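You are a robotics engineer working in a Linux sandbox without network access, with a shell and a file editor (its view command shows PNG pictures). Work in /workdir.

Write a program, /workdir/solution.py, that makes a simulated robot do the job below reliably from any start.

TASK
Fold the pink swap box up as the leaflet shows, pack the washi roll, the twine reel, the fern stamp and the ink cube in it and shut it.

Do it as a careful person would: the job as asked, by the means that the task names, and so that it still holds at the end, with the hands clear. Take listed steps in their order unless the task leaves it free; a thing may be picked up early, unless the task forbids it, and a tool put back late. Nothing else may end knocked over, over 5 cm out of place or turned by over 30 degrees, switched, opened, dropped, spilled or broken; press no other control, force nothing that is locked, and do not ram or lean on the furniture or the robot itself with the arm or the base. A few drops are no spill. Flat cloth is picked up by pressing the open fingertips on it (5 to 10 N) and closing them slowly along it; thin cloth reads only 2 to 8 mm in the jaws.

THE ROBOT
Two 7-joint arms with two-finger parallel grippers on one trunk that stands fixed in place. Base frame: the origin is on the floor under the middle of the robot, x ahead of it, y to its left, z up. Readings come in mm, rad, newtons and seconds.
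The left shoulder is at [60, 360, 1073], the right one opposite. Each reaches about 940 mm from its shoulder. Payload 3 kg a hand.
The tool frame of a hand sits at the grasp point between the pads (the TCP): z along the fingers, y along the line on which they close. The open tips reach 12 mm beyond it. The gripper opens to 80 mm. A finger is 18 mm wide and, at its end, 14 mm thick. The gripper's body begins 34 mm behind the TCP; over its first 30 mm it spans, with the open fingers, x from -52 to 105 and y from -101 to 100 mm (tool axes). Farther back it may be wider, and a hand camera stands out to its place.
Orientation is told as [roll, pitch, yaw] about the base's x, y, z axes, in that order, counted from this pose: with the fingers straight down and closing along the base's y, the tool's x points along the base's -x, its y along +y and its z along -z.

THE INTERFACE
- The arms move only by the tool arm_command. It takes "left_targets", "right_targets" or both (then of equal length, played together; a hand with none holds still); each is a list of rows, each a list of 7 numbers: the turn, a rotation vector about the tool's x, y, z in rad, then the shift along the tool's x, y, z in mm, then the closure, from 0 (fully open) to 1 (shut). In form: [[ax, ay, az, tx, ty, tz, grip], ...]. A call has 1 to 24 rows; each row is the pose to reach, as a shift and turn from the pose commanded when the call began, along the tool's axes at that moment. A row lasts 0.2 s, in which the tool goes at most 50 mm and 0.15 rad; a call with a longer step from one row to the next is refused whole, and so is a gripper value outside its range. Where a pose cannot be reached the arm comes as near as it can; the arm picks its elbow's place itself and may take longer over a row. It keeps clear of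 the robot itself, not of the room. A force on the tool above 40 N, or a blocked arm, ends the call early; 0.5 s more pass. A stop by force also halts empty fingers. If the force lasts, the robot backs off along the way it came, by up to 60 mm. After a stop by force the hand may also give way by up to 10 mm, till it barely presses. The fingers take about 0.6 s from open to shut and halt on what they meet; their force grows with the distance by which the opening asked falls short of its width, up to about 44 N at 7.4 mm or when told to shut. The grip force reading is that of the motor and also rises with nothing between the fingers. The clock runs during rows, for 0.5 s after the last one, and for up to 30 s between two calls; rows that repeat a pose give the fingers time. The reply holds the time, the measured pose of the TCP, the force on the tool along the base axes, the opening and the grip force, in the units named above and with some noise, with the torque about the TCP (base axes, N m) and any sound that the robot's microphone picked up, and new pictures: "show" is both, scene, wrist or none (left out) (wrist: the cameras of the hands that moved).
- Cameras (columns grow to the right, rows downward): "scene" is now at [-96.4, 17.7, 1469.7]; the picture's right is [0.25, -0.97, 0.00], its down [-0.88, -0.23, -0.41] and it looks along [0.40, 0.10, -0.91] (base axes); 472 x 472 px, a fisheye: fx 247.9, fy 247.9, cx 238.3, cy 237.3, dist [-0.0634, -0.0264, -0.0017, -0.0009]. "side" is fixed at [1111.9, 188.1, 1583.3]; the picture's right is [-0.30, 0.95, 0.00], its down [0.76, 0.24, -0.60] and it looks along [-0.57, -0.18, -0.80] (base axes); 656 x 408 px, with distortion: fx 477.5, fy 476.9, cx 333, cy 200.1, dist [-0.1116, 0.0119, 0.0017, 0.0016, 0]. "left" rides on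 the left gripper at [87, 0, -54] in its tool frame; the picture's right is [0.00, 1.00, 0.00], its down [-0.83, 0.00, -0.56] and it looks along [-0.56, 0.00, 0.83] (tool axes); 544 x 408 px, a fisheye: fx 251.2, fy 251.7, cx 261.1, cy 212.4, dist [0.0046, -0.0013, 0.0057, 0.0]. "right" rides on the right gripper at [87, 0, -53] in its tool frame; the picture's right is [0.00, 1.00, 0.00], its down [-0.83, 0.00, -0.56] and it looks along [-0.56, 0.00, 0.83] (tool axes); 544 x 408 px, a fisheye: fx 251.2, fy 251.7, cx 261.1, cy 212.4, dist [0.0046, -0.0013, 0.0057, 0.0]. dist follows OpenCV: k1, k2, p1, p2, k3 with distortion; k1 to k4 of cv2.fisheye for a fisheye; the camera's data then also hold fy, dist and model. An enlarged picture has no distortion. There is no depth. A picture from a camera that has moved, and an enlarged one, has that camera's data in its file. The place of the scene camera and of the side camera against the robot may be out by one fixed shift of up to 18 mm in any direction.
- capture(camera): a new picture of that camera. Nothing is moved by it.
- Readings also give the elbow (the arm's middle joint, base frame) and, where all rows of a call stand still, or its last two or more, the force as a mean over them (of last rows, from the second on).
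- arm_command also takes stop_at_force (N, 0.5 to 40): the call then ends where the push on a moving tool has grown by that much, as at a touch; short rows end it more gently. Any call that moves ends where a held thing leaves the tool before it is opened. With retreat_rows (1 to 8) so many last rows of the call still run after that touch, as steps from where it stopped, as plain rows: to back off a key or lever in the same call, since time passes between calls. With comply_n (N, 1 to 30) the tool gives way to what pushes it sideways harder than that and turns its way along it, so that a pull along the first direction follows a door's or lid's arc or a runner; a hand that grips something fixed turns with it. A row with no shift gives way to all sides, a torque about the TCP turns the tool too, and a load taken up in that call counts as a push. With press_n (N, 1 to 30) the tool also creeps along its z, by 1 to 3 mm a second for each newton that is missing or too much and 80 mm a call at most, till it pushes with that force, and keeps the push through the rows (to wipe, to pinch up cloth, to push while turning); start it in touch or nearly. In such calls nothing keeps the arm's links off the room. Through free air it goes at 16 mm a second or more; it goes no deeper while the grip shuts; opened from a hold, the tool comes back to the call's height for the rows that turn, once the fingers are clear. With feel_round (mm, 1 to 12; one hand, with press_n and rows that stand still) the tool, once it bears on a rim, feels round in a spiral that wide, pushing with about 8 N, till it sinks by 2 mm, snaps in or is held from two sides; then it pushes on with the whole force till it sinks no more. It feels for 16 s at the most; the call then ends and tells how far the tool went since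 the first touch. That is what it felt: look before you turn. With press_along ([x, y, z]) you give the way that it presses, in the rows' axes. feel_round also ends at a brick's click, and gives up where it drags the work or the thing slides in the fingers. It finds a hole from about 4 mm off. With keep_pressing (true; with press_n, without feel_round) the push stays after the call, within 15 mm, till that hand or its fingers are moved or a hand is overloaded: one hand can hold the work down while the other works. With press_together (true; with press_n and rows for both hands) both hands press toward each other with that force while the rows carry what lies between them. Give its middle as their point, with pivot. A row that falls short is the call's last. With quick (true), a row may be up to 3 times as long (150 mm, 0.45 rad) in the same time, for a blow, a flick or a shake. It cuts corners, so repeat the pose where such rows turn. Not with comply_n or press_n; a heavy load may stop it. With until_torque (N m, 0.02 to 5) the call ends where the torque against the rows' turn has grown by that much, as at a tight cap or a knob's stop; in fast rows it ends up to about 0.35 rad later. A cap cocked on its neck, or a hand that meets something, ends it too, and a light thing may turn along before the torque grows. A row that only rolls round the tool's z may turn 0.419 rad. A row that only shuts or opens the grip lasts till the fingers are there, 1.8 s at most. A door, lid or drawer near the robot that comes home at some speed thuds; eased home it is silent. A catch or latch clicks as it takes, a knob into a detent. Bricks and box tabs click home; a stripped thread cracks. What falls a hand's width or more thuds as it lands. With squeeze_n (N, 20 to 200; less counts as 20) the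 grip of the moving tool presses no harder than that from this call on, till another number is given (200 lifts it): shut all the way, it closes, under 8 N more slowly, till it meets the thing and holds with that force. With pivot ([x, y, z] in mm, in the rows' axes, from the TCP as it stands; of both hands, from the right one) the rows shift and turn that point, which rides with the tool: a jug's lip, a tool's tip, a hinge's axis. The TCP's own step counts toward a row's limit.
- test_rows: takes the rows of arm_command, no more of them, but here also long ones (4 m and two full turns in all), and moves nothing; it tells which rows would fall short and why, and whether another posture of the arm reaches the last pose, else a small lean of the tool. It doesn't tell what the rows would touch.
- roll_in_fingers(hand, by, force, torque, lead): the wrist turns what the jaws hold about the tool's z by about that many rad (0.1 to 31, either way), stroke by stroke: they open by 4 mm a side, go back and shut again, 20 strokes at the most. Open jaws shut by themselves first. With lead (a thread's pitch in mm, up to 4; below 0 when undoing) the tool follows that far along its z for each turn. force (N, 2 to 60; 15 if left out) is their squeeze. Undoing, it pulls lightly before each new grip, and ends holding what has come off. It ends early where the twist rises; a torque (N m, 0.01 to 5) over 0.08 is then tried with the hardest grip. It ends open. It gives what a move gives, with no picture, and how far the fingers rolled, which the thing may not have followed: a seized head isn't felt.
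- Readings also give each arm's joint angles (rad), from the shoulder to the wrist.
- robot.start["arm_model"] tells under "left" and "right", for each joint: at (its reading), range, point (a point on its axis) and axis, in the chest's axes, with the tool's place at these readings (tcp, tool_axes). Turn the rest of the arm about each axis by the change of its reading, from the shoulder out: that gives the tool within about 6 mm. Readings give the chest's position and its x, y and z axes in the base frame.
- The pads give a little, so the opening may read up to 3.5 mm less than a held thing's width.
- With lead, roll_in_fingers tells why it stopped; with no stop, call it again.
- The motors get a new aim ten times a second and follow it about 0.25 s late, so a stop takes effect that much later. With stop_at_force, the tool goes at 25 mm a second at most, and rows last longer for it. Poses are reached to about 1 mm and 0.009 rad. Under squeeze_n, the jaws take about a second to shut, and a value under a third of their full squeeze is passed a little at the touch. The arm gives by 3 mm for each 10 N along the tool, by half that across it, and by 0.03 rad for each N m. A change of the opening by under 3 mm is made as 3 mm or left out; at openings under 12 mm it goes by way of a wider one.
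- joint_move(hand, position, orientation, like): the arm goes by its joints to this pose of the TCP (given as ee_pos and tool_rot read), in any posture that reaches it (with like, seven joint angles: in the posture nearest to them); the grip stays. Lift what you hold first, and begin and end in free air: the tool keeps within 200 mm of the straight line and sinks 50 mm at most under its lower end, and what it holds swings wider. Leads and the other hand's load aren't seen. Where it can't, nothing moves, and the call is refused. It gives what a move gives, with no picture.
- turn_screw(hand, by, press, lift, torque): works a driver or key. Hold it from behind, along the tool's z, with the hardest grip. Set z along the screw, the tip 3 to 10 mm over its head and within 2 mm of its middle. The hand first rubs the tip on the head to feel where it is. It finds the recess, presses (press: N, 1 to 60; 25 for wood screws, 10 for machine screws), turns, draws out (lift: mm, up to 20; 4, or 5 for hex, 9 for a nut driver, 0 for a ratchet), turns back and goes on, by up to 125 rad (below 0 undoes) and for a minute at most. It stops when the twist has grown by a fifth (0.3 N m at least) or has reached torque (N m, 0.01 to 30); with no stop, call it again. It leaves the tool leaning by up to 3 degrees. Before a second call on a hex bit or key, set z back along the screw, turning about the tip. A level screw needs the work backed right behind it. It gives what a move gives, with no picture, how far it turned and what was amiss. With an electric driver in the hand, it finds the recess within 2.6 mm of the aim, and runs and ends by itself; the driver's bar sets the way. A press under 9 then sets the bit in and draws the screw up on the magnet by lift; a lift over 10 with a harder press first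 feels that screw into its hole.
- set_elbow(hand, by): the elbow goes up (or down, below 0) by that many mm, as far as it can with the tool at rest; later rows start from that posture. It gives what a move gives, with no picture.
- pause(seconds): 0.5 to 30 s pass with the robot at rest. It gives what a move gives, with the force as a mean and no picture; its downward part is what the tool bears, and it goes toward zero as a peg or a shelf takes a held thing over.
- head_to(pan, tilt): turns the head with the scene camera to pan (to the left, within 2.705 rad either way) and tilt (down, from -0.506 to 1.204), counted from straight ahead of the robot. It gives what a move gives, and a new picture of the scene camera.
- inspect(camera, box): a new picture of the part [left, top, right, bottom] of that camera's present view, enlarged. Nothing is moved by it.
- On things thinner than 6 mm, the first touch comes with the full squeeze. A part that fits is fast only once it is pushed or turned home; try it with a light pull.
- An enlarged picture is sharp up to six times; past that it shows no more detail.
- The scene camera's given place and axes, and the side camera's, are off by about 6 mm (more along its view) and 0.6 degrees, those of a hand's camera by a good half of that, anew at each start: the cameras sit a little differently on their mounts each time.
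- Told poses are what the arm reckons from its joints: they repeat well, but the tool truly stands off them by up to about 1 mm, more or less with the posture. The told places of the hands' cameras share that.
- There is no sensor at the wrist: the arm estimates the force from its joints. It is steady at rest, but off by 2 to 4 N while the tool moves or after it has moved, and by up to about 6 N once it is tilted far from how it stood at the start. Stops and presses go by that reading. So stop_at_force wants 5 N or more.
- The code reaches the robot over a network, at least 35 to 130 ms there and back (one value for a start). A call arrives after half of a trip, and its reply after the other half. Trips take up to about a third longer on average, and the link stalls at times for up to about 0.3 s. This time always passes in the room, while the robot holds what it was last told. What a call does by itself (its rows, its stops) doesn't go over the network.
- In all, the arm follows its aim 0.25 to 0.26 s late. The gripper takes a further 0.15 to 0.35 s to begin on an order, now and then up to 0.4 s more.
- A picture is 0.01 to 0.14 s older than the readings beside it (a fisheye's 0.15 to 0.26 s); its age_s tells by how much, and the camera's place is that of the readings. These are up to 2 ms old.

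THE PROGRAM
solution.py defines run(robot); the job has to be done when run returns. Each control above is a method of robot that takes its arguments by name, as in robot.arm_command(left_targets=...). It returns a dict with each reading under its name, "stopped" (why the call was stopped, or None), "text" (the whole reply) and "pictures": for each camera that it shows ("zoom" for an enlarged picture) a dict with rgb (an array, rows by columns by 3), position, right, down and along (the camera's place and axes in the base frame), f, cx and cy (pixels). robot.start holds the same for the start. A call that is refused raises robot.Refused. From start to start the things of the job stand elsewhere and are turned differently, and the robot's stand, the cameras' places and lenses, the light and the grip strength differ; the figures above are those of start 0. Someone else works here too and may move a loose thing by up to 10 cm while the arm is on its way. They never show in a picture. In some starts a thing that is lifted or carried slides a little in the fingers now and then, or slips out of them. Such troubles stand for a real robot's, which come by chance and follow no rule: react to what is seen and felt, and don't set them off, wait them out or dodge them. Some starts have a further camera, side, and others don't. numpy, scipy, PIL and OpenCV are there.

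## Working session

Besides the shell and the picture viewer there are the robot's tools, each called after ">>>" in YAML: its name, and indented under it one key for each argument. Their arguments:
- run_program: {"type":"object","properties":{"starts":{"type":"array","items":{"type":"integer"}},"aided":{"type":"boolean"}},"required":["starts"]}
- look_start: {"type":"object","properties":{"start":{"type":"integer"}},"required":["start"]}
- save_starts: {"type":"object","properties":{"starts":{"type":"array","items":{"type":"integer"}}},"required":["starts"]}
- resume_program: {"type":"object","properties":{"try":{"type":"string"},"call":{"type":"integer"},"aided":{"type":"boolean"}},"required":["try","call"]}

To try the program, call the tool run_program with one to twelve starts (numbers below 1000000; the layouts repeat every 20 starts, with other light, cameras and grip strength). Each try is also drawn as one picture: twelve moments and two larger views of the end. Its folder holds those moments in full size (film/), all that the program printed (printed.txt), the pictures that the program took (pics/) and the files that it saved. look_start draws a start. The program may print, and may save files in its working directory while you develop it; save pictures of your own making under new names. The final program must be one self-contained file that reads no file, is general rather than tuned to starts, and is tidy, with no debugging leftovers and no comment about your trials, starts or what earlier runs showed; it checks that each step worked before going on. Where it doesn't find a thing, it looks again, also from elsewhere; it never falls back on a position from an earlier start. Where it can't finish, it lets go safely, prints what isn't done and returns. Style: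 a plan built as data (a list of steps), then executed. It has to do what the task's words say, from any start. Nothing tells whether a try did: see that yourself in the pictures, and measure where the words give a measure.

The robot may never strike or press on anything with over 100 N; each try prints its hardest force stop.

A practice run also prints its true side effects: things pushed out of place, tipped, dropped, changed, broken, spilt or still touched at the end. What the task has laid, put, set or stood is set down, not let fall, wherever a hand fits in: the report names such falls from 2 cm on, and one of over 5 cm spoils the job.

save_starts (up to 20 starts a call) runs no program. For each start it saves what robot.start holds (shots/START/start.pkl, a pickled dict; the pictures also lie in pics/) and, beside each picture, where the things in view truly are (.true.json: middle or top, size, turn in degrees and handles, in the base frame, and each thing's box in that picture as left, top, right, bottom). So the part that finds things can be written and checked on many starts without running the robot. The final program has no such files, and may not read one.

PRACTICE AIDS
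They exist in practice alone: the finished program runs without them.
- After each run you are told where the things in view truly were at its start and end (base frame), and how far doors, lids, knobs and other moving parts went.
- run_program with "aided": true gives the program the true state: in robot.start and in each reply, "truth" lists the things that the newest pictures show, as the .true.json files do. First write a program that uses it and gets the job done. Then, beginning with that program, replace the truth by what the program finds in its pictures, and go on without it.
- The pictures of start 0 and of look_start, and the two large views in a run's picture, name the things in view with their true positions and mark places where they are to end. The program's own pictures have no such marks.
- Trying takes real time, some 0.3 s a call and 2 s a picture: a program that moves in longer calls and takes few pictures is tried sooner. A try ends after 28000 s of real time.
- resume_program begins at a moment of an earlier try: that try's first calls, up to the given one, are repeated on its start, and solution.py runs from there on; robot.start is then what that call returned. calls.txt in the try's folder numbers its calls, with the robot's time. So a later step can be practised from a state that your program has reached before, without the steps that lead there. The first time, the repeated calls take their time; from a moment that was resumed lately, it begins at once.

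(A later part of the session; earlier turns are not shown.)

```bash
cd /workdir && cat src/1_head.py src/2_arms.py src/6_plan.py; tail -12 src/5_job.py
```

```text
"""Folds the pink swap box as its leaflet shows, packs the four goods in it and shuts it.

Lengths are in mm and angles in degrees. Most places are given in the box frame: its origin lies on
the table under the middle of the box's floor, x points to the far side, y to the lid and z up.
"""
import re
from dataclasses import dataclass, field
from functools import partial
from itertools import product
from typing import Callable, NamedTuple, Optional

import cv2
import numpy as np
from scipy.ndimage import gaussian_filter, maximum_filter1d
from scipy.optimize import least_squares
from scipy.spatial.transform import Rotation

HANDS = ('left', 'right')
OTHER = {'left': 'right', 'right': 'left'}
UP = np.array([0.0, 0.0, 1.0])


class Trouble(Exception):
    """Something did not go as planned; the step may be tried again."""


def vec(*values):
    return np.array(values, float)


def sin(degrees):
    return np.sin(np.radians(degrees))


def cos(degrees):
    return np.cos(np.radians(degrees))


def turn(x=0.0, y=0.0, z=0.0):
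    """The matrix of a rotation vector in degrees."""
    return cv2.Rodrigues(np.radians(vec(x, y, z)))[0]


def wrap(angle, middle=0.0, period=360.0):
    """The like of the angle that lies nearest to the middle."""
    return (angle - middle + period / 2) % period + middle - period / 2


def span(first, last, step):
    """Evenly spaced values from first to last, no further apart than step."""
    return np.linspace(first, last, int(np.ceil(abs(last - first) / step - 1e-9)) + 1)


# ---------------------------------------------------------------------------------------------- arms

FINGERS_DOWN = np.diag([-1.0, 1.0, -1.0])
TIP = (0, 0, 12)                            # the end of the fingers, in tool axes
WRIST = 207.0                               # from the grasp point back to the wrist's joint
FINGER_WIDTH, FINGER_THICKNESS, FULL_OPENING = 18.0, 13.3, 80.0
SHOULDER = {'left': vec(60, 360), 'right': vec(60, -360)}
SHOULDER_HEIGHT, ARM_LENGTH, WRIST_OFFSET = 1073.0, 695.0, 88.0
MIDDLE_YAW = {'left': -45.0, 'right': 45.0}     # of the wrist's range, seen from the shoulder


def attitude(yaw, to_x=0.0, to_y=0.0):
    """Fingers down and turned by yaw, with the wrist leaning toward x and y by so many degrees."""
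    return turn(-to_y, to_x, 0) @ turn(z=yaw) @ FINGERS_DOWN


class Pose(NamedTuple):
    """A place of the tool in the base frame, and the jaws' opening (None keeps it)."""
    position: np.ndarray
    axes: np.ndarray
    width: Optional[float] = None

    def raised(self, by):
        return self._replace(position=self.position + by * UP)

    def shifted(self, x, y):
        return self._replace(position=self.position + (x, y, 0))

    def turned(self, rotation, about):
        return Pose(about + rotation @ (self.position - about), rotation @ self.axes, self.width)

    @property
    def tip(self):
        return self.position + self.axes @ TIP

    @property
    def yaw(self):
        return wrap(np.degrees(np.arctan2(-self.axes[1, 0], -self.axes[0, 0])), 90)


def reaches(hand, pose):
    """Whether the wrist of a hand that points down stays well within the arm's length."""
    wrist = pose.position - WRIST * pose.axes[:, 2]
    return np.hypot(np.linalg.norm(wrist[:2] - SHOULDER[hand]) - WRIST_OFFSET, wrist[2] - SHOULDER_HEIGHT) < ARM_LENGTH


class Arms:
    """Plays paths of base-frame poses on the robot and keeps its latest readings."""

    def __init__(self, robot):
        self.robot = robot
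        self.reply = robot.start
        self.aim = {hand: self.measured(hand)._replace(width=self.opening(hand)) for hand in HANDS}
        self.carrying = False
        self.clicks = 0

    def measured(self, hand):
        axes = Rotation.from_euler('xyz', self.reply[f'{hand}_tool_rot']).as_matrix() @ FINGERS_DOWN
        return Pose(vec(*self.reply[f'{hand}_ee_pos']), axes)

    def opening(self, hand):
        return min(max(self.reply[f'{hand}_width'], 0.0), FULL_OPENING)

    def force(self, hand):
        return vec(*self.reply[f'{hand}_contact_force'])

    def settle(self, hand):
        """Counts the next rows from where the hand really is."""
        self.aim[hand] = self.measured(hand)._replace(width=self.aim[hand].width)

    def elbow(self, hand):
        return vec(*self.reply[f'{hand}_elbow'])

    def pause(self, seconds):
        self.reply = self.robot.pause(seconds=seconds)

    @staticmethod
    def _numbers(hand, pose):
        """A pose as position, yaw, leans and opening, with the yaw inside the wrist's range."""
        back = -pose.axes[:, 2]
        lean = back[:2] * np.degrees(np.arccos(min(back[2], 1.0))) / max(np.hypot(*back[:2]), 1e-9)
        level = turn(lean[1], -lean[0], 0) @ pose.axes @ FINGERS_DOWN
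        reach = pose.position[:2] - SHOULDER[hand]
        middle = MIDDLE_YAW[hand] + np.degrees(np.arctan2(reach[1], reach[0]))
        yaw = wrap(np.degrees(np.arctan2(level[1, 0], level[0, 0])), middle)
        return vec(*pose.position, yaw, *lean, pose.width)

    def _rows(self, paths, step, swing):
        """Cuts the paths into rows of equal count, none longer than step and swing."""
        rows = {hand: [] for hand in paths}
        start = dict(self.aim)
        for poses in zip(*paths.values()):
            legs = {}
            for hand, pose in zip(paths, poses):
                pose = pose if pose.width is not None else pose._replace(width=start[hand].width)
                legs[hand] = self._numbers(hand, start[hand]), self._numbers(hand, pose)
                start[hand] = pose
            count = max(max(np.linalg.norm((b - a)[:3]) / step, np.linalg.norm((b - a)[3:6]) / swing)
                        for a, b in legs.values())
            for hand, (a, b) in legs.items():
                for n in np.linspace(a, b, max(1, int(np.ceil(count - 1e-6))) + 1)[1:]:
                    rows[hand].append(Pose(n[:3], attitude(*n[3:6]), n[6]))
        return rows

    def _target(self, hand, pose):
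        now = self.aim[hand]
        rotation = Rotation.from_matrix(now.axes.T @ pose.axes).as_rotvec()
        closure = np.clip(1 - pose.width / FULL_OPENING, 0, 1)
        return [float(v) for v in (*rotation, *now.axes.T @ (pose.position - now.position), closure)]

    def move(self, paths, step=45.0, swing=6.8, dwell=0, **options):
        """Plays a list of poses for each hand. Returns False where the touch asked for ended it."""
        rows = self._rows(paths, step, swing)
        rows = {hand: poses + poses[-1:] * dwell for hand, poses in rows.items()}
        while any(rows.values()):
            batch = {hand: poses[:24] for hand, poses in rows.items()}
            targets = {f'{hand}_targets': [self._target(hand, p) for p in batch[hand]] for hand in batch}
            try:
                self.reply = self.robot.arm_command(**targets, **options)
            except self.robot.Refused as refusal:
                raise Trouble(f'a move was refused: {refusal}') from refusal
            text, stopped = self.reply['text'], self.reply['stopped'] or ''
            self.clicks += sum(sounds.count('click') for sounds in re.findall(r'heard:.*', text))
            row = re.search(r'row (\d+)', stopped)
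            played = int(row.group(1)) if row else 24
            short = 'out of reach' in text
            for hand, poses in batch.items():
                self.aim[hand] = goal = poses[:played][-1]
                if stopped or short or 'press_n' in options:
                    self.settle(hand)
                if short and np.linalg.norm(self.aim[hand].position - goal.position) > 6:
                    raise Trouble('a pose is out of reach')
            if 'as much as' in stopped:
                return False
            if stopped and (self.carrying or 'left the tool' not in stopped):
                raise Trouble(stopped)
            rows = {hand: poses[played:] for hand, poses in rows.items()}
            if stopped:
                rows = self._rows(rows, step, swing)
        return True

    def go(self, hand, *poses, **options):
        return self.move({hand: poses}, **options)

    def jaws(self, hand, width, **options):
        self.go(hand, self.aim[hand]._replace(width=width), dwell=3, **options)

    def bear(self, hand, newtons, keep=True):
        """Pushes straight down with a force; with keep the push stays while the other hand works."""
        way = [float(v) for v in -UP @ self.aim[hand].axes]
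        self.go(hand, self.aim[hand], dwell=6, press_n=newtons, press_along=way, keep_pressing=keep)

    def rise(self, hand, height):
        """Goes straight up until the fingertips are at that height, if they are lower."""
        if height > self.aim[hand].tip[2] + 1:
            self.go(hand, self.aim[hand].raised(height - self.aim[hand].tip[2]), step=30, dwell=1)
            self.settle(hand)

    def swing_elbow(self, hand, to=0.0, slack=0.12):
        """Turns the upper arm to an angle in rad, outward from over the arm, and rights a wrist that has flipped."""
        heading, lift, swing, elbow, roll, bend, spin = self.reply[f'{hand}_joint angles']
        flipped = abs(roll) > 2.0
        if abs(swing - to) < slack and not flipped:
            return
        wrist = (0, 0.7, spin + roll) if flipped else (roll, bend, spin)
        like = [float(v) for v in (heading + swing - to, lift * np.cos(swing), to, elbow, *wrist)]
        position = self.measured(hand).position + 60 * UP * flipped
        try:
            self.reply = self.robot.joint_move(hand=hand, position=position.tolist(), like=like,
                                               orientation=list(self.reply[f'{hand}_tool_rot']))
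        except self.robot.Refused:
            return
        self.settle(hand)

    def fly(self, hand, pose, height, **options):
        """Goes to a pose by way of free air: up to the height, across, and straight down."""
        self.rise(hand, height)
        above = pose.raised(max(0.0, height - pose.tip[2]))
        self.go(hand, above, dwell=1)
        self.swing_elbow(hand, slack=1.1)
        if above.position[2] > pose.position[2] + 1:
            self.go(hand, pose, dwell=1, **options)
        self.settle(hand)


# ---------------------------------------------------------------------------------------------- the plan

@dataclass(frozen=True)
class Step:
    """A piece of the work: it is tried until the look that follows it shows that it is done."""
    name: str
    act: Callable
    arguments: tuple = ()
    goal: dict = field(default_factory=dict)        # crease: its lowest, usual and highest angle when done
    check: Callable = lambda job, *arguments: True  # what else has to hold
    also_moves: tuple = ()                          # further creases that the step may bend
    needs: Optional['Step'] = None                  # what is seen to before each try
    tries: int = 3
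    then_look: bool = True

    def is_done(self, job):
        return (all(low <= job.angle[crease] <= high for crease, (low, _, high) in self.goal.items())
                and self.check(job, *self.arguments))


SIDES = ('far side', 'near side')
FAR_EARS, NEAR_EARS = ('far front ear', 'far back ear'), ('near front ear', 'near back ear')
FRONT_EARS, BACK_EARS = zip(FAR_EARS, NEAR_EARS)
WINGS = ('far wing', 'near wing')
LID = ('back wall', 'lid')
UPRIGHT, TURNED_IN = (74, 85, 120), (40, 55, 110)


def blank_at(station, slack=1.0):
    return Step('slide the blank into place', drag_blank, (station,), check=partial(Job.stands_at, slack=slack),
                tries=7)


def box_at(station, slack=1.0):
    return Step('slide the box into place', move_box, (station,), check=partial(Job.stands_at, slack=slack),
                also_moves=LID)


EARS_IN_REACH = Step('bring the back ears within reach', drag_blank, ('ears',), check=Job.within_reach, tries=5)
STRIP_OVER_EDGE = Step("bring the front over the table's edge", drag_blank, ('blank',), check=Job.overhangs, tries=7)

PLAN = [
    Step('find the blank and the table', survey, check=Job.knows_table, then_look=False),
    Step('find the goods', find_tray, check=Job.knows_goods, tries=2),
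    Step('fold the far side up', fold_flap, ('far side',), {'far side': UPRIGHT},
         also_moves=FAR_EARS, needs=blank_at('blank')),
    Step('fold the near side up', fold_flap, ('near side',), {'near side': UPRIGHT},
         also_moves=NEAR_EARS, needs=blank_at('blank', 3)),
    Step('fold the front ears in', fold_ears, ('front',), dict.fromkeys(FRONT_EARS, UPRIGHT),
         also_moves=SIDES, needs=blank_at('blank', 4)),
    Step('fold the back ears in', fold_ears, ('back',), dict.fromkeys(BACK_EARS, UPRIGHT),
         also_moves=SIDES, needs=EARS_IN_REACH),
    Step('square the sides', square_sides, (), dict.fromkeys(SIDES, (78, 85, 100)), needs=EARS_IN_REACH),
    Step('raise the front wall', raise_front_wall, (), {'front wall': (30, 49, 100), 'wall top': (-10, 42, 120)},
         check=Job.strip_is_creased, also_moves=('inner wall',), needs=STRIP_OVER_EDGE),
    Step('roll the front wall over', lock_front_wall, (), {'front wall': (45, 89, 120)},
         check=Job.wall_is_rolled, also_moves=SIDES, tries=4),
    Step('press its tabs home', seat_front_wall, check=Job.tabs_are_home, tries=5),
    Step('raise the back wall', raise_back_wall, check=Job.back_is_creased, also_moves=LID, needs=box_at('lid')),
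    Step('fold the far wing in', fold_flap, ('far wing',), {'far wing': TURNED_IN},
         also_moves=LID, needs=box_at('lid')),
    Step('fold the tuck in', fold_flap, ('tuck',), {'tuck': (76, 96, 135)}, also_moves=LID, needs=box_at('lid', 1.5)),
    Step('fold the near wing in', fold_flap, ('near wing',), {'near wing': TURNED_IN},
         also_moves=('tuck',) + LID, needs=box_at('wing', 1.5)),
    *(Step(f'pack the {item.name}', pack, (item,), check=Job.holds, needs=box_at('goods', 1.5), tries=10)
      for item in ITEMS),
    box_at('shutting'),
    Step('press the front wall level again', seat_front_wall, check=Job.tabs_are_home),
    Step('bring the lid over, wings inside', guide_wings_in, (),
         {'back wall': (78, 90, 100), 'lid': (50, 61, 100), **dict.fromkeys(WINGS, (72, 87, 135))}),
    Step('shut the lid, tuck inside', shut_lid, (), {'lid': (80, 91, 102), 'back wall': (82, 90, 100)},
         check=Job.lid_is_level),
]


def carry_out(job, step):
    """Tries a step until it is done. Returns whether it is."""
    for attempt in range(step.tries):
        if step.is_done(job) or step.needs and not carry_out(job, step.needs):
            break
        job.attempt = attempt
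        try:
            step.act(job, *step.arguments)
        except Trouble as trouble:
            print(f'Trouble in "{step.name}": {trouble}')
            job.let_go()
        if step.then_look:
            job.look((*step.goal, *step.also_moves), {crease: usual for crease, (_, usual, _) in step.goal.items()})
    return step.is_done(job)


def run(robot):
    job, remaining = Job(robot), list(PLAN)
    try:
        while remaining and carry_out(job, remaining[0]):
            remaining.pop(0)
    except (Trouble, robot.Refused) as trouble:
        print(f'Cannot go on: {trouble}')
        job.let_go()
    if remaining:
        print('Not done: ' + '; '.join(step.name for step in remaining))
    else:
        print('The box is folded, packed and shut.')
        arms.go('right', leading(now), step=4, dwell=2)
        angles = span(now, 81, 3)[1:]
        arms.move({'left': [cupping(a) for a in angles], 'right': [leading(a) for a in angles]}, step=2, dwell=2)
        arms.go('right', job.pose((0, -100, 75), guide, corner), job.pose((0, -150, 110), guide, corner))
    for lid in (85, 90, 94):
        arms.go('left', cupping(lid), step=3, dwell=2)
        if arms.force('left')[2] > 18:
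            break
    last = arms.aim['left']
    arms.go('left', last._replace(position=last.position + behind / 2 + 8 * UP), step=5)
```

```bash
cd /workdir && ls runs/095_start498868 && cat runs/095_start498868/printed.txt && sed -n 545,600p runs/095_start498868/calls.txt | cut -c1-260; echo; cat runs/095_start465505/printed.txt; grep -n -i "stop" runs/095_start465505/calls.txt | cut -c1-260 | head -20
```

```text
calls.txt
film
film.png
pics
printed.txt
solution.py
Trouble in "pack the fern stamp": stopped in row 2 (right hand): the force on the tool passed its limit at 50 N (the readings are from after the stop); the commanded pose is now the measured one
The box is folded, packed and shut.
545 933.2 s arm_command
546 934.8 s arm_command
547 936.5 s arm_command
548 937.7 s arm_command
549 939.4 s arm_command
550 939.5 s capture
551 943.2 s arm_command
552 946.8 s arm_command
553 947.7 s arm_command
554 947.7 s capture
555 947.8 s capture
556 947.9 s inspect
557 950.3 s arm_command
558 951.7 s arm_command
559 951.7 s capture
560 953.5 s arm_command
561 954.9 s arm_command
562 954.9 s capture
563 957.8 s arm_command
564 959.1 s arm_command
565 959.1 s capture
566 961.0 s arm_command
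567 963.5 s arm_command
568 965.4 s arm_command
569 970.1 s arm_command
570 972.5 s arm_command
571 974.1 s arm_command
572 975.4 s arm_command
573 977.3 s arm_command
574 977.4 s capture
575 979.3 s arm_command
576 982.9 s arm_command
577 983.8 s arm_command
578 984.8 s joint_move
579 984.8 s capture
580 984.9 s capture
581 985.0 s inspect
582 989.4 s arm_command
583 990.5 s arm_command
584 992.9 s arm_command
585 994.6 s arm_command
586 996.6 s arm_command
587 998.3 s arm_command
588 1000.0 s arm_command
589 1003.6 s arm_command
590 1005.5 s arm_command
591 1005.5 s capture
592 1005.6 s capture
593 1005.6 s inspect
594 1011.3 s arm_command
595 1012.4 s arm_command
596 1012.5 s inspect
597 1013.6 s arm_command
598 1015.4 s arm_command
599 1016.5 s arm_command
600 1017.6 s arm_command

Trouble in "fold the near side up": stopped in row 15 (left hand): the force on the tool passed its limit at 40 N (the readings are from after the stop); the commanded pose is now the measured one
The right hand could not rise: a pose is out of reach
The box is folded, packed and shut.
```

```bash
cd /workdir && cat src/4b_sight.py src/4c_goods.py; cat src/dev_log.py src/dev_tail.py src/dev_quiet.py src/dev_drop.py; cat mkr.py mkdrop.sh
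```

```text
# ---------------------------------------------------------------------------------------------- what is known

CAMERAS = HANDS + ('scene',)
USUAL_TABLE_HEIGHT = 750.0                  # only where the search begins
GOOD_MATCH = 0.62                           # of an item with its looks
FAIR_MATCH = 0.42                           # enough where the item is known to be; it may lean or stand in shade
CLEAR_CHANGE = 0.15                         # of the pictures where an item has turned up
GOOD_SHARE = 0.4                            # of the box's edges found in a picture


class Sight:
    """What the cameras have told of the table, the box and the goods."""

    def __init__(self, robot, arms):
        self.robot, self.arms = robot, arms
        self.mounts = dict.fromkeys(CAMERAS, np.zeros(6))
        self.window = None                  # the part of the scene camera's picture that is enlarged
        self.views = []                     # of the last look; the scene camera's is the last one
        self.background = []                # earlier views, without the item that is being packed
        self.home = None                    # where that item stood on the tray
        self.table = USUAL_TABLE_HEIGHT
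        self.edge_point = self.edge_yaw = self.tray_middle = self.tray_end = None
        self.place = None                   # x, y and yaw of the box's floor
        self.doubted_place = np.full(3, np.nan)
        self.angles = dict.fromkeys(CREASES, 0.0)
        self.spots = {}

    def edge_at(self, y):
        return self.edge_point[0] - (y - self.edge_point[1]) * np.tan(np.radians(self.edge_yaw))

    def shape(self):
        return Shape(np.r_[self.place, list(self.angles.values())], self.table)

    def in_box_frame(self, points):
        return (points[..., :2] - self.place[:2]) @ turn(z=self.place[2])[:2, :2]

    def is_in_box(self, point):
        return np.all(abs(self.in_box_frame(point)) < (FLOOR_X, FLOOR_Y))

    def ground_at(self, point):
        return BOX_PINK if self.is_in_box(point) else (0, 0, 0)

    def shift_box(self, place):
        """Takes the box to be at a new place, and with it what stands in it."""
        for name, spot in self.spots.items():
            if self.is_in_box(spot.middle):
                middle = place[:2] + turn(z=place[2])[:2, :2] @ self.in_box_frame(spot.middle)
                self.spots[name] = spot.moved(vec(*middle - spot.middle[:2], 0), place[2] - self.place[2])
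        self.place = place

    def view(self, camera):
        if camera in HANDS:
            picture = self.robot.capture(camera=camera)['pictures'][camera]
            blinds = gripper_blinds(self.arms.measured(camera))
        else:
            picture = self.robot.inspect(camera=camera, box=self.window)['pictures']['zoom']
            blinds = [disc for hand in HANDS
                      for disc in arm_blinds(self.arms.measured(hand), self.arms.elbow(hand), picture)]
        return View(picture, camera, self.mounts[camera], blinds)

    def spot_blank(self):
        """Finds the blank roughly, turning the head as needed, and picks the window round the work."""
        for pan, tilt in ((0.2, 0.95), (0.7, 0.95), (-0.4, 0.95), (0.2, 0.6)):
            view = View(self.robot.head_to(pan=pan, tilt=tilt)['pictures']['scene'], 'scene', np.zeros(6))
            place, share = search_blank([view], self.table, (650, 0), 700, 5)
            if share > 0.2:
                break
        else:
            raise Trouble('the pink blank is not to be seen')
        self.place = place
        corners = view.project(np.array([(place[0] + x, y, self.table) for x in (-290, 170)
                                         for y in (min(place[1], 60) - 200, max(place[1], 200) + 340)]))
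        self.window = [int(v) for corner in (corners.min(axis=0), corners.max(axis=0))
                       for v in np.clip(corner, 0, view.rgb.shape[1::-1])]

    def calibrate(self, views, table_is_felt=False):
        """Fits the blank's place, the table's height and the cameras' mounts to views of the flat blank."""
        def build(numbers):
            self.mounts = dict(zip(CAMERAS, numbers[4:].reshape(-1, 6)))
            for view in views:
                view.remount(self.mounts[view.camera])
            return Shape(np.r_[numbers[:3], np.zeros(len(CREASES))], numbers[3])

        numbers = np.r_[self.place, self.table, np.zeros(6 * len(CAMERAS))]
        spread = np.r_[20, 20, 10, 0.01 if table_is_felt else 20, [3, 3, 3, 0.4, 0.4, 0.4] * 2, 12, 12, 12, 1, 1, 1]
        close = [view for view in views if view.camera in HANDS]
        if not table_is_felt:
            numbers[:3], _ = search_blank(close, self.table, self.place, 450, 3)
        unit = np.eye(len(numbers))
        moves = [unit[k] * size for size in (6, 2) for k in range(3 if table_is_felt else 4)]
        numbers = climb(lambda trial: overlap(close, build(trial)), numbers, moves)
        moves = [unit[k] * size for size in (6, 2) for k in (-6, -5, -4)]
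        numbers = climb(lambda trial: overlap([v for v in views if v not in close], build(trial)), numbers, moves)
        numbers, shares = fit_edges(views, numbers, spread, build)
        if min(shares) < GOOD_SHARE:
            raise Trouble('the pictures do not agree on where the blank lies')
        self.place, self.table, self.views = numbers[:3], numbers[3], views

    def find_box(self, loose, expected):
        """Updates the box's place and the loose creases, given the angles aimed at. Returns whether it is seen."""
        views = [self.view(camera) for camera in CAMERAS]
        guesses = [np.r_[self.place, list(angles.values())] for angles in (self.angles, self.angles | expected)]
        state, share = track_box(views, self.table, guesses, loose)
        if share < GOOD_SHARE:
            return False
        self.shift_box(state[:3])
        self.angles, self.views = dict(zip(CREASES, state[3:])), views
        self.true_scene_camera(state)
        return True

    def true_scene_camera(self, state):
        """Trues the scene camera a little further; the box's raised walls tell more than the flat blank does."""
        def build(numbers):
            self.views[-1].remount(numbers[:6])
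            return Shape(numbers[6:], self.table)

        spread = np.r_[2, 2, 2, 0.2, 0.2, 0.2, 3, 3, 1, np.ones(len(CREASES))]
        numbers, _ = fit_edges(self.views, np.r_[self.mounts['scene'], state], spread, build, (5, 3))
        self.mounts['scene'] = numbers[:6]

    def check_box_stayed(self):
        """Makes sure that no pink has turned up beside the box, unless a full look has answered that doubt."""
        if np.allclose(self.place, self.doubted_place, atol=4):
            return
        before, now = self.views[-1], self.view('scene')
        box = self.shape().cover(now)
        known = cv2.dilate(box | (before.pink > -0.3) | before.hidden, np.ones((9, 9)))
        beside = cv2.dilate(box, np.ones((81, 81))) > known
        if cv2.erode((beside & (now.pink > 0.6)).astype(np.uint8), np.ones((2, 2))).sum() > 200:
            self.doubted_place = self.place.copy()
            raise Trouble('the box seems to have been moved')

    def others(self, item):
        return [spot for spot in self.spots.values() if spot.item is not item]

    def fits(self, view, item, middle, half):
        """The scores and spots of an item round a point; once it has lost its footing, in any way that it can lie."""
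        upright = item.name not in self.spots or self.spots[item.name].is_upright
        return [find_item(view, item, way, self.table + FOOT, middle, half, self.ground_at)
                for way in item.ways_to_lie()[:1 if upright else None]]

    def note(self, fits, least):
        """Notes the best of these fits, if it is good enough. Returns whether it is."""
        score, spot = max(fits, key=lambda fit: fit[0], default=(0, None))
        if score > least:
            self.spots[spot.item.name] = spot
        return score > least

    def find(self, view, item, middle, least):
        """Looks for an item round a point; only a good upright fit counts where another item is thought to be."""
        return self.note([(score, spot) for score, spot in self.fits(view, item, middle, 128)
                          if spot.is_upright and score > GOOD_MATCH
                          or all(other.gap_to(spot.middle[:2]) > 5 for other in self.others(item))], least)

    def confirm(self, view, item):
        """Looks for an item where it is thought to be. Returns whether it is seen to lie flat there."""
        last = self.spots[item.name]
        return self.note([(score, spot) for score, spot in self.fits(view, item, last.middle, 0)
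                          if np.linalg.norm(spot.middle - last.middle) < 15],
                         GOOD_MATCH if last.axes is None else FAIR_MATCH)

    def watch(self, item):
        """Keeps the views of the last look, without the item, to trace it by if it should get lost."""
        self.background, self.home = self.views, self.spots[item.name].middle
        for view in self.background:
            paint_over(view, self.spots[item.name])

    def trace(self, item):
        """Looks for the watched item where the views of the last look have changed. Returns whether it is found."""
        self.background[-1].remount(self.mounts['scene'])
        last = vec(*self.spots[item.name].middle[:2], self.table)
        score, middle = find_change(self.background, self.views, self.shape(), last)
        return self.note([(score, Spot(item, middle))], CLEAR_CHANGE)


# ---------------------------------------------------------------------------------------------- the goods in pictures

TINTS = np.array([[2.5, -2.5, 0], [0, -2.5, 2.5], [1 / 3, 1 / 3, 1 / 3]], np.float32).T
TEMPLATE_HALF = 50
SIDE_SHADE = 0.35                           # an upright face is this much darker than a level one


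def tints(rgb):
    """Colours as two hues and a shade, such that a change of the light only shifts them."""
    return np.log(rgb + 20) @ TINTS


def distance_to(item, points):
    """How far points in an item's own axes lie outside the outline of its top."""
    x, y = points[..., 0], points[..., 1]
    if not item.period:
        return np.hypot(x, y) - item.width / 2
    return np.maximum(abs(x) - item.length / 2, abs(y) - item.width / 2)


def paint_item(spot, step, ground, eye):
    """An item and a margin of ground as seen from eye, drawn on the level of its middle, and their mask."""
    item, looks = spot.item, spot.item.looks
    x, y = np.meshgrid(*[np.arange(-TEMPLATE_HALF, TEMPLATE_HALF + step / 2, step)] * 2)
    points, eye = np.dstack((x, y, 0 * x)) @ spot.axes, (eye - spot.middle) @ spot.axes
    rays = (eye - points) / np.linalg.norm(eye - points, axis=2, keepdims=True)

    def crossing(height):
        """How far along each line of sight it crosses this height over the item's foot."""
        return np.clip((height - item.height / 2 - points[..., 2:]) / (rays[..., 2:] + 1e-9), -45, 45)

    def miss(low, high):
        """How far each line of sight passes outside the slice between two heights."""
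        return distance_to(item, points + rays * np.linspace(crossing(low), crossing(high), 9)).min(axis=0)

    facing = 1 if eye[2] > 0 else -1
    face, light = points + rays * crossing(item.height * (facing > 0)), facing * spot.axes[2, 2]
    printed, shade = facing > 0 or not looks.underside, SIDE_SHADE * (1 - light)
    layers = [(miss(low, high) + 1 + back, vec(*colour) + SIDE_SHADE * (1 - light ** 2))
              for low, high, back, colour in looks.bands[::facing]]
    layers.append((distance_to(item, face), vec(*looks.top if printed else looks.underside) - shade))
    layers += [(b * (np.linalg.norm(face @ turn(z=angle)[:, :2] / (a, b), axis=2) - 1), vec(*colour) - shade)
               for a, b, angle, colour in looks.marks if printed]
    picture = np.zeros(3) + ground
    for distance, colour in layers:
        picture = picture + np.clip(0.5 - distance / 2, 0, 1)[..., None] * (colour - picture)
    mask = cv2.distanceTransform((miss(0, item.height) > 0).astype(np.uint8), cv2.DIST_L2, 5) < 5.5 / step
    return (picture @ TINTS).astype(np.float32), mask.astype(np.float32)


def match_item(view, guess, yaws, half, step, ground_at):
    """The best fit of an item, turned by one of these yaws, within half of a guess: its score up to 1 and its spot."""
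    image = tints(view.from_above(view.rgb, guess.middle, half + TEMPLATE_HALF, step))
    unseen = np.isnan(image[..., 0])
    image[unseen] = 0
    best = -1.0, guess

    def sums(values, weights):
        return cv2.matchTemplate(values.astype(np.float32), weights, cv2.TM_CCORR)

    for yaw in yaws:
        template, mask = paint_item(guess.moved(yaw=yaw), step, ground_at(guess.middle), view.position)
        mask /= mask.sum()
        template -= np.tensordot(mask, template)
        variance = sums((image ** 2).sum(axis=2), mask) - sum(sums(image[..., k], mask) ** 2 for k in range(3))
        score = 2 * sums(image, template * mask[..., None]) / (variance + np.tensordot(mask, template ** 2).sum())
        score[sums(unseen, mask) > 0.08] = -1
        _, value, _, place = cv2.minMaxLoc(score)
        if value > best[0]:
            best = value, guess.moved(vec(*vec(*place) * step - half, 0), yaw)
    return best


def find_item(view, item, way, level, middle, half, ground_at):
    """The score and the spot of an item that lies in this way on a level, within about half of a point."""
    guess = Spot(item, vec(*middle[:2], level), way)
    guess = guess.moved(guess.height / 2 * UP)
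    period = item.period if abs(way[2, 2]) > 0.9 else 360
    tiles = np.arange(-(half // 64), half // 64 + 1) * 64
    _, spot = max((match_item(view, guess.moved((x, y, 0)), np.arange(0, period or 1, 15), 36, 2, ground_at)
                   for x in tiles for y in tiles), key=lambda fit: fit[0])
    return match_item(view, spot, span(-12, 12, 1.5) if period else [0], 5, 0.5, ground_at)


def paint_over(view, spot):
    """Takes an item out of a view by giving it the colour of what lies round it."""
    points = spot.middle + 1.25 * spot.hull
    inside = view.cover([points[cv2.convexHull(view.project(points).astype(np.float32), returnPoints=False)[:, 0]]])
    ring = (cv2.dilate(inside, np.ones((15, 15))) > inside) & ~view.hidden
    if ring.any():
        view.rgb[(inside > 0) & ~view.hidden] = np.median(view.rgb[ring], axis=0)


def find_change(before, after, box, middle):
    """How clearly something has turned up between two sets of views, up to 1, and the middle of that thing."""
    step = 4
    across, heights = np.arange(-180, 181, step), np.arange(4, 81, step)
    points = middle + np.stack(np.meshgrid(across, across, heights), axis=-1)
    changes = []
    for old, new in zip(before, after):
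        was, now = (tints(read(view.rgb, view.project(points))) for view in (old, new))
        hidden = box.first_hit(new, points.reshape(-1, 3)).reshape(points.shape[:3]) > 0
        changes.append(np.where(hidden, np.nan, np.clip(np.linalg.norm(now - was, axis=3) / 0.3 - 0.7, 0, 1)))
    witnesses = np.isfinite(changes).sum(axis=0)
    solid = np.nan_to_num(np.fmin.reduce(changes)) * np.where(witnesses > 1, 1, 0.8 - heights / 100)
    dense = gaussian_filter(solid, 11 / step, mode='constant')
    near = np.linalg.norm(points - points.reshape(-1, 3)[dense.argmax()], axis=3) < 28
    return dense.max(), np.average(points[near], axis=0, weights=solid[near] + 1e-6)



# ---- development: compare sight with the truth
import pickle,time as _time
TN={'pink swap box '+k:v for k,v in {'right side':'far side','left side':'near side','right back ear':'far back ear','left back ear':'near back ear','right front ear':'far front ear','left front ear':'near front ear','front wall':'front wall','wall top':'wall top','inner wall':'inner wall','back wall':'back wall','lid':'lid','lid flap':'tuck','right lid wing':'far wing','left lid wing':'near wing'}.items()}
def things(r):
    t=r.get('truth') or []
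    return {x['name']:x for x in (t['things'] if isinstance(t,dict) else t)}
def true_place(F):
    M={'back wall':(0,79),'front wall':(0,-79),'left side':(-74,0.5),'right side':(74,0.5)}
    b=F['pink swap box']; A=[(0,0)];B=[b['centre'][:2]]
    for k,v in M.items():
        if 'pink swap box '+k in F: A.append(v);B.append(F['pink swap box '+k]['pivot'][:2])
    A=np.array(A,float);B=np.array(B,float); a=A-A.mean(0); c=B-B.mean(0)
    yaw=np.degrees(np.arctan2((a[:,0]*c[:,1]-a[:,1]*c[:,0]).sum(),(a*c).sum())) if len(A)>1 else b['yaw']
    yaw=np.clip(yaw,b['yaw']-.5,b['yaw']+.5)
    return vec(*(B.mean(0)-turn(z=yaw)[:2,:2]@A.mean(0)),yaw)
class Spy:
    def __init__(s,r): s.r=r; s.F={}
    def __getattr__(s,k):
        f=getattr(s.r,k)
        if k not in('capture','inspect'): return f
        def g(**a):
            x=f(**a); s.F.update(things(x)); return x
        return g
OVERRIDE=False; LOG=dict(n=0,views=[])
_vinit=View.__init__
def vinit(self,picture,camera,mount,blinds=()):
    _vinit(self,picture,camera,mount,blinds); self.args=(dict(picture),camera,np.array(mount),[np.array(b) for b in blinds]); LOG['views'].append(self.args)
View.__init__=vinit
def dump(s,tag,**k):
    LOG['n']+=1; pickle.dump(dict(views=LOG['views'],truth=s.robot.F,table=s.table,place=s.place,angles=s.angles,mounts=s.mounts,**k),open(f"v{LOG['n']:02d}_{tag}.pkl",'wb')); LOG['views']=[]; s.robot.F={}
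_sinit=Sight.__init__
def sinit(self,robot,arms): _sinit(self,Spy(robot),arms)
Sight.__init__=sinit
_cal=Sight.calibrate
def cal(s,views,table_is_felt=False):
    F=s.robot.F; p0=s.place.copy()
    try: _cal(s,views,table_is_felt)
    finally:
        if 'pink swap box' in F: print('   calib from',p0-true_place(F),'err',s.place-true_place(F),'z %.1f'%s.table,*s.mounts.values())
        if not table_is_felt: dump(s,'calib',p0=p0); s.robot.F=F
Sight.calibrate=cal
_fb=Sight.find_box; FIT=[0]; _tb=track_box
def track_box(*a):
    r=_tb(*a); FIT[0]=r[1]; return r
def fb(s,loose,expected):
    s.robot.F={}; LOG['views']=[]; before=np.r_[s.place,list(s.angles.values())]; t=_time.process_time(); ok=_fb(s,loose,expected); s.fit=FIT[0]; F=s.robot.F; LASTF.clear(); LASTF.update(F); t=_time.process_time()-t
    T={TN[k]:v['now'] for k,v in F.items() if k in TN}; tp=true_place(F) if 'pink swap box' in F else None
    print(f'   v{LOG["n"]+1}',s.place,'' if tp is None else s.place-tp,f'fit {s.fit:.2f} {t:.0f}s',' '.join(f'{k.replace(" ","_")}={v:.0f}'+(f'({T[k]:.0f})' if k in T else '') for k,v in s.angles.items() if k in loose or abs(v-T.get(k,v))>8))
    dump(s,'box',before=before,loose=loose,expected=expected,tp=tp,T=T)
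    if OVERRIDE:
        bad=[k for k in T if abs(T[k]-s.angles[k])>9 and k not in('wall top','inner wall')]
        if tp is not None and np.any(abs(tp-s.place)>(5,5,2.5)): bad.append('place')
        if bad:
            print('   OVERRIDE',bad); s.angles.update(T)
            if tp is not None: s.shift_box(tp)
    return ok
Sight.find_box=fb
_fits=Sight.fits
def fits(s,view,item,middle,half):
    r=_fits(s,view,item,middle,half); t=s.robot.F.get(item.name); F=s.robot.F
    print(f'   v{LOG["n"]+1} goods {item.name[:5]}',half,*[f'{sc:.2f}'+(f' {sp.middle-t["centre"]}' if t else '') for sc,sp in r],f'tilt {t.get("tilt")}' if t else 'unseen')
    V=LOG['views'][-1:]; dump(s,'goods',middle=middle,half=half,item=item.name); s.robot.F=F; return r
Sight.fits=fits
_fc=find_change; LASTF={}
def find_change(*a):
    r=_fc(*a); LOG['change']=r; return r
_tr=Sight.trace
def tr(s,item):
    m=s.spots[item.name].middle; t0=_time.process_time(); ok=_tr(s,item); sc,mid=LOG['change']; t=LASTF.get(item.name)
    print(f'   v{LOG["n"]+1} trace {item.name[:5]} {sc:.2f}',t and (mid-t['centre'],'at',s.in_box_frame(vec(*t['centre'])),round(t['centre'][2]-s.table),'tilt',t.get('tilt')),f'{_time.process_time()-t0:.1f}s')
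    dump(s,'trace',before=[v.args for v in s.background],after=[v.args for v in s.views],erased=[(x.middle,x.axes) for x in LOG['erased']],middle=m,item=item.name,t=t)
    return ok
Sight.trace=tr
_w=Sight.watch
def w(s,item):
    if s.background is not s.views: LOG['erased']=[]
    LOG['erased'].append(s.spots[item.name]); _w(s,item)
Sight.watch=w
_ft=PLAN[1].act
def ft(job):
    s=job.sight; print('   edge',s.edge_at(150).round(1),s.edge_yaw); _ft(job); print('   tray_end %.0f'%s.tray_end)
object.__setattr__(PLAN[1],'act',ft)

# ---- development logging
np.set_printoptions(precision=1,suppress=True,linewidth=200)
_move=Arms.move; _carry=carry_out; CUR=[None]; TRACE=[]
def move(self,paths,*a,**k):
    import traceback
    fr=[f for f in traceback.extract_stack()[:-1] if f.name not in('go','move','fly','jaws','bear','rise','press')][-1]
    try: return _move(self,paths,*a,**k)
    finally:
        r=self.reply; J=CUR[0]; line=f"{r['t']:.1f} {fr.name}:{fr.lineno}"
        for h in paths:
            m=self.measured(h); pl=J.sight.place if J.sight.place is not None else np.zeros(3); Q=turn(z=pl[2]).T
            line+=f" {h[0]} {Q@(m.tip-vec(pl[0],pl[1],J.sight.table))} F{Q@self.force(h)} w{r[h+'_width']} q{','.join('%.2f'%v for v in r[h+'_joint angles'])}"
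        ex=[l for l in r['text'].split('\n') if 'out of reach' in l or l.startswith('heard')]
        if r['stopped']: ex.append(r['stopped'][:70])
        if any('out of reach' in l or 'its limit' in l for l in ex): print('   !!',fr.name,fr.lineno,ex,np.round(r['left_joint angles'],2).tolist(),np.round(r['right_joint angles'],2).tolist())
        TRACE.append(line+' '+' '.join(ex)); open('trace.txt','w').write('\n'.join(TRACE))
Arms.move=move
_init=Job.__init__
def init(self,robot): _init(self,robot); CUR[0]=self
Job.__init__=init
def carry_out(job,step):
    if not step.is_done(job): print(f"{job.arms.reply['t']:.0f} {step.name}"); TRACE.append('== '+step.name)
    return _carry(job,step)
import builtins as _b
def print(*a,**k):
    with open('log.txt','a') as f: _b.print(*a,file=f)
    if str(a[0]).startswith(('Trouble','Not done','The box','Cannot')): _b.print(*a)

# ---- development: let things fall on the way
import random as _r, os as _os
_r.seed(_os.urandom(8))
DROPS={it.name:1 for it in ITEMS}; NOW=[None]; STEPS=4; WALLP=0.85; CORNER=False
_carry0=carry
def carry(job,spot,goal):
    NOW[0]=spot.item if spot.height<HEADROOM and spot.is_upright else None
    if NOW[0] and DROPS[spot.item.name]>0 and CORNER and not job.sight.is_in_box(spot.middle):
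        goal=job.pose((_r.choice((-1,1))*_r.uniform(42,52),-_r.uniform(42,52),13),goal.axes); CUR.append(1)
    try: _carry0(job,spot,goal)
    finally: NOW[0]=None
_m3=Arms.move
def m3(self,paths,step=45.0,swing=6.8,dwell=0,**k):
    it=NOW[0]
    if it and DROPS[it.name]>0 and not CUR[0].sight.is_in_box(self.aim['right'].position):
        DROPS[it.name]-=1
        rows=self._rows(paths,step,swing)['right']; job=CUR[0]; Y=[job.sight.in_box_frame(p.position)[1]+76 for p in rows]; W=[i for i,y in enumerate(Y) if -30<y<22]
        n=_r.choice(W) if W and _r.random()<WALLP else _r.randrange(1,len(rows))
        still=_r.random()<0.5
        if CORNER: n=len(rows)-1; still=True
        if still: rows=rows[:n+1]+[rows[n]._replace(width=self.opening('right')+7)]*3
        else: n=max(n-2,1); rows=rows[:n]+[p._replace(width=self.opening('right')+7) for p in (rows+rows[-1:]*2)[n:n+3]]
        _m3(self,{'right':rows},99,99)
        print('   DROP',it.name,'still' if still else 'moving','at',job.sight.in_box_frame(self.aim['right'].position).round())
        raise Trouble('left the tool')
    return _m3(self,paths,step,swing,dwell,**k)
Arms.move=m3
_mi=move_item
def move_item(job,spot,place,yaw=None):
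    h=best_hold(job,spot); print('   move',spot.item.name,'ball' if spot.axes is None else 'h%.0f'%spot.height,'home' if yaw is None else 'slot','yaw %.0f w %.0f room %.0f'%(h.yaw,h.width,min(room_for(job,spot.item,h),99)),job.sight.in_box_frame(h.position)); _mi(job,spot,place,yaw)
object.__setattr__
_tp=topple
def topple(job,spot): print('   topple'); _tp(job,spot)
for _s in PLAN:
    if _s.act is pack: object.__setattr__(_s,'tries',14)
_di=draw_inward
def draw_inward(job,spot): print('   draw inward, room %.1f'%room_for(job,spot.item,best_hold(job,spot))); _di(job,spot)
MODE='moved'
if MODE=='tilt':
    def carry(job,spot,goal):
        if DROPS[spot.item.name]>0:
            DROPS[spot.item.name]-=1; a=job.arms; p=a.aim['right']; t=job.sight.table
            up=Pose(vec(*p.position[:2],t+85),attitude(180)); a.go('right',p.raised(50),up,step=25)
            a.go('right',Pose(up.position,attitude(180,-80,0)),dwell=2)
            a.go('right',Pose(vec(*p.position[:2],t+54),attitude(180,-80,0)),step=5,dwell=2)
            a.carrying=False; a.jaws('right',a.opening('right')+14)
            a.go('right',Pose(up.position+(0,0,40),attitude(180,-80,0)),Pose(up.position+(0,0,40),attitude(180)),dwell=1)
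            print('   TILTED',spot.item.name); raise Trouble('left the tool')
        _carry0(job,spot,goal)
if MODE=='moved':
    DROPS={it.name:0 for it in ITEMS}
    def pack2(job,item):
        if not job.attempt:
            a=_r.uniform(0,360); d=_r.uniform(20,100); job.sight.spots.update({k:v.moved((d*cos(a),d*sin(a),0),_r.uniform(-40,40)) for k,v in job.sight.spots.items() if k not in job.placed}); print('   belief shifted',round(a),round(d))
        pack(job,item)
    for _s in PLAN:
        if _s.act is pack: object.__setattr__(_s,'act',pack2)
#!/usr/bin/env python3
"""mkr.py RUN vNN 'step words' [watch function names] -> dev build that resumes at a step with the state of that look"""
import sys,glob,pickle,subprocess,re,numpy as np
run,v,step=sys.argv[1:4]; watch=sys.argv[4:]
d=pickle.load(open(glob.glob(f'runs/{run}/{v}_*.pkl')[0],'rb'))
log=open(f'runs/{run}/log.txt').read()
e=re.search(r'edge (\S+) (\S+)',log); t=re.search(r'tray_end (\S+)',log)
spots={}
for f in sorted(glob.glob(f'runs/{run}/v*.pkl')):
    if f.split('/')[-1][:3]>v: break
    for k,x in pickle.load(open(f,'rb'))['truth'].items():
        if k in('washi roll','twine reel','fern stamp','ink cube'): spots[k]=(x['centre'],x['yaw'])
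open('/tmp/dev_resume.py','w').write(f'''
WATCH={watch!r}
_m2=Arms.move
def m2(self,paths,*a,**k):
    import traceback
    fr=[f for f in traceback.extract_stack()[:-1] if f.name not in('go','move','fly','jaws','bear','rise','press')][-1]
    try: return _m2(self,paths,*a,**k)
    finally:
        if fr.name in WATCH:
            cam=CAM[0]
            F=things(self.robot.capture(camera=cam)); 
            T={{TN[k]:v['now'] for k,v in F.items() if k in TN}}; tp=true_place(F) if 'pink swap box' in F else None
            TRACE[-1]=TRACE[-1].replace(' m2:',' '+fr.name+':')+'\\n        '+str(None if tp is None else tp-CUR[0].sight.place)+' '+' '.join(f'{{k.replace(" ","_")}}={{v:.0f}}' for k,v in T.items() if k in SHOW)
            open('trace.txt','w').write('\\n'.join(TRACE))
Arms.move=m2
CAM=['scene']; SHOW=('back wall','lid','tuck','far wing','near wing','far side','near side','front wall')
def run(robot):
    job=Job(robot); s=job.sight
    s.table={float(d['table'])}; s.place=vec(*{[float(x) for x in d['place']]}); s.angles={ {k:float(x) for k,x in d['angles'].items()} }
    s.mounts={{k:vec(*v) for k,v in { {k:[float(y) for y in x] for k,x in d['mounts'].items()} }.items()}}
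    s.edge_point=vec({e.group(1)},150); s.edge_yaw={e.group(2)}; s.tray_end={t.group(1)}
    s.spots={{k:Spot([i for i in ITEMS if i.name==k][0],vec(*p),turn(z=y)) for k,(p,y) in {spots!r}.items()}}; s.tray_middle=np.mean([x.middle for x in s.spots.values()],axis=0)
    s.window=[0,0,400,400]
    view=View(robot.capture(camera='scene')['pictures']['scene'],'scene',np.zeros(6))
    place=vec(*{[float(x) for x in pickle.load(open(glob.glob(f'runs/{run}/v01_*.pkl')[0],'rb'))['p0']]})
    corners = view.project(np.array([(place[0] + x, y, 750) for x in (-290, 170) for y in (min(place[1], 60) - 200, max(place[1], 200) + 340)]))
    s.window = [int(v) for corner in (corners.min(axis=0), corners.max(axis=0)) for v in np.clip(corner, 0, view.rgb.shape[1::-1])]
    job.arms.clicks=2; job.seated=True; job.look((),{{}})
    k=[i for i,st in enumerate(PLAN) if {step!r} in st.name][0]
    for st in PLAN[k:k+STEPS]:
        if not carry_out(job,st): print('Not done',st.name); return
    print('The box part is done')
STEPS=30
''')
subprocess.run(['./mkd.sh','/tmp/dev_resume.py'],check=True)
#!/bin/bash
# mkdrop.sh RUN : dev build that resumes before packing and drops things; prints the call to resume at
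r=$1
v=$(awk '/pack the washi roll/{f=1} f&&/goods/{exit} /^   v[0-9]+ \[/{v=$1} END{print v}' runs/$r/log.txt)
./mkr.py $r $v "pack the washi" && cat src/dev_drop.py >> solution.py
t=$(grep -m1 "pack the twine" runs/$r/log.txt | cut -d' ' -f1)
echo $v; awk -v t=$t '$2<t-25 && $4=="inspect"{p=q; q=r; r=$1" "$2} END{print p"; "q"; "r}' runs/$r/calls.txt; grep "pack the washi" runs/$r/log.txt
```

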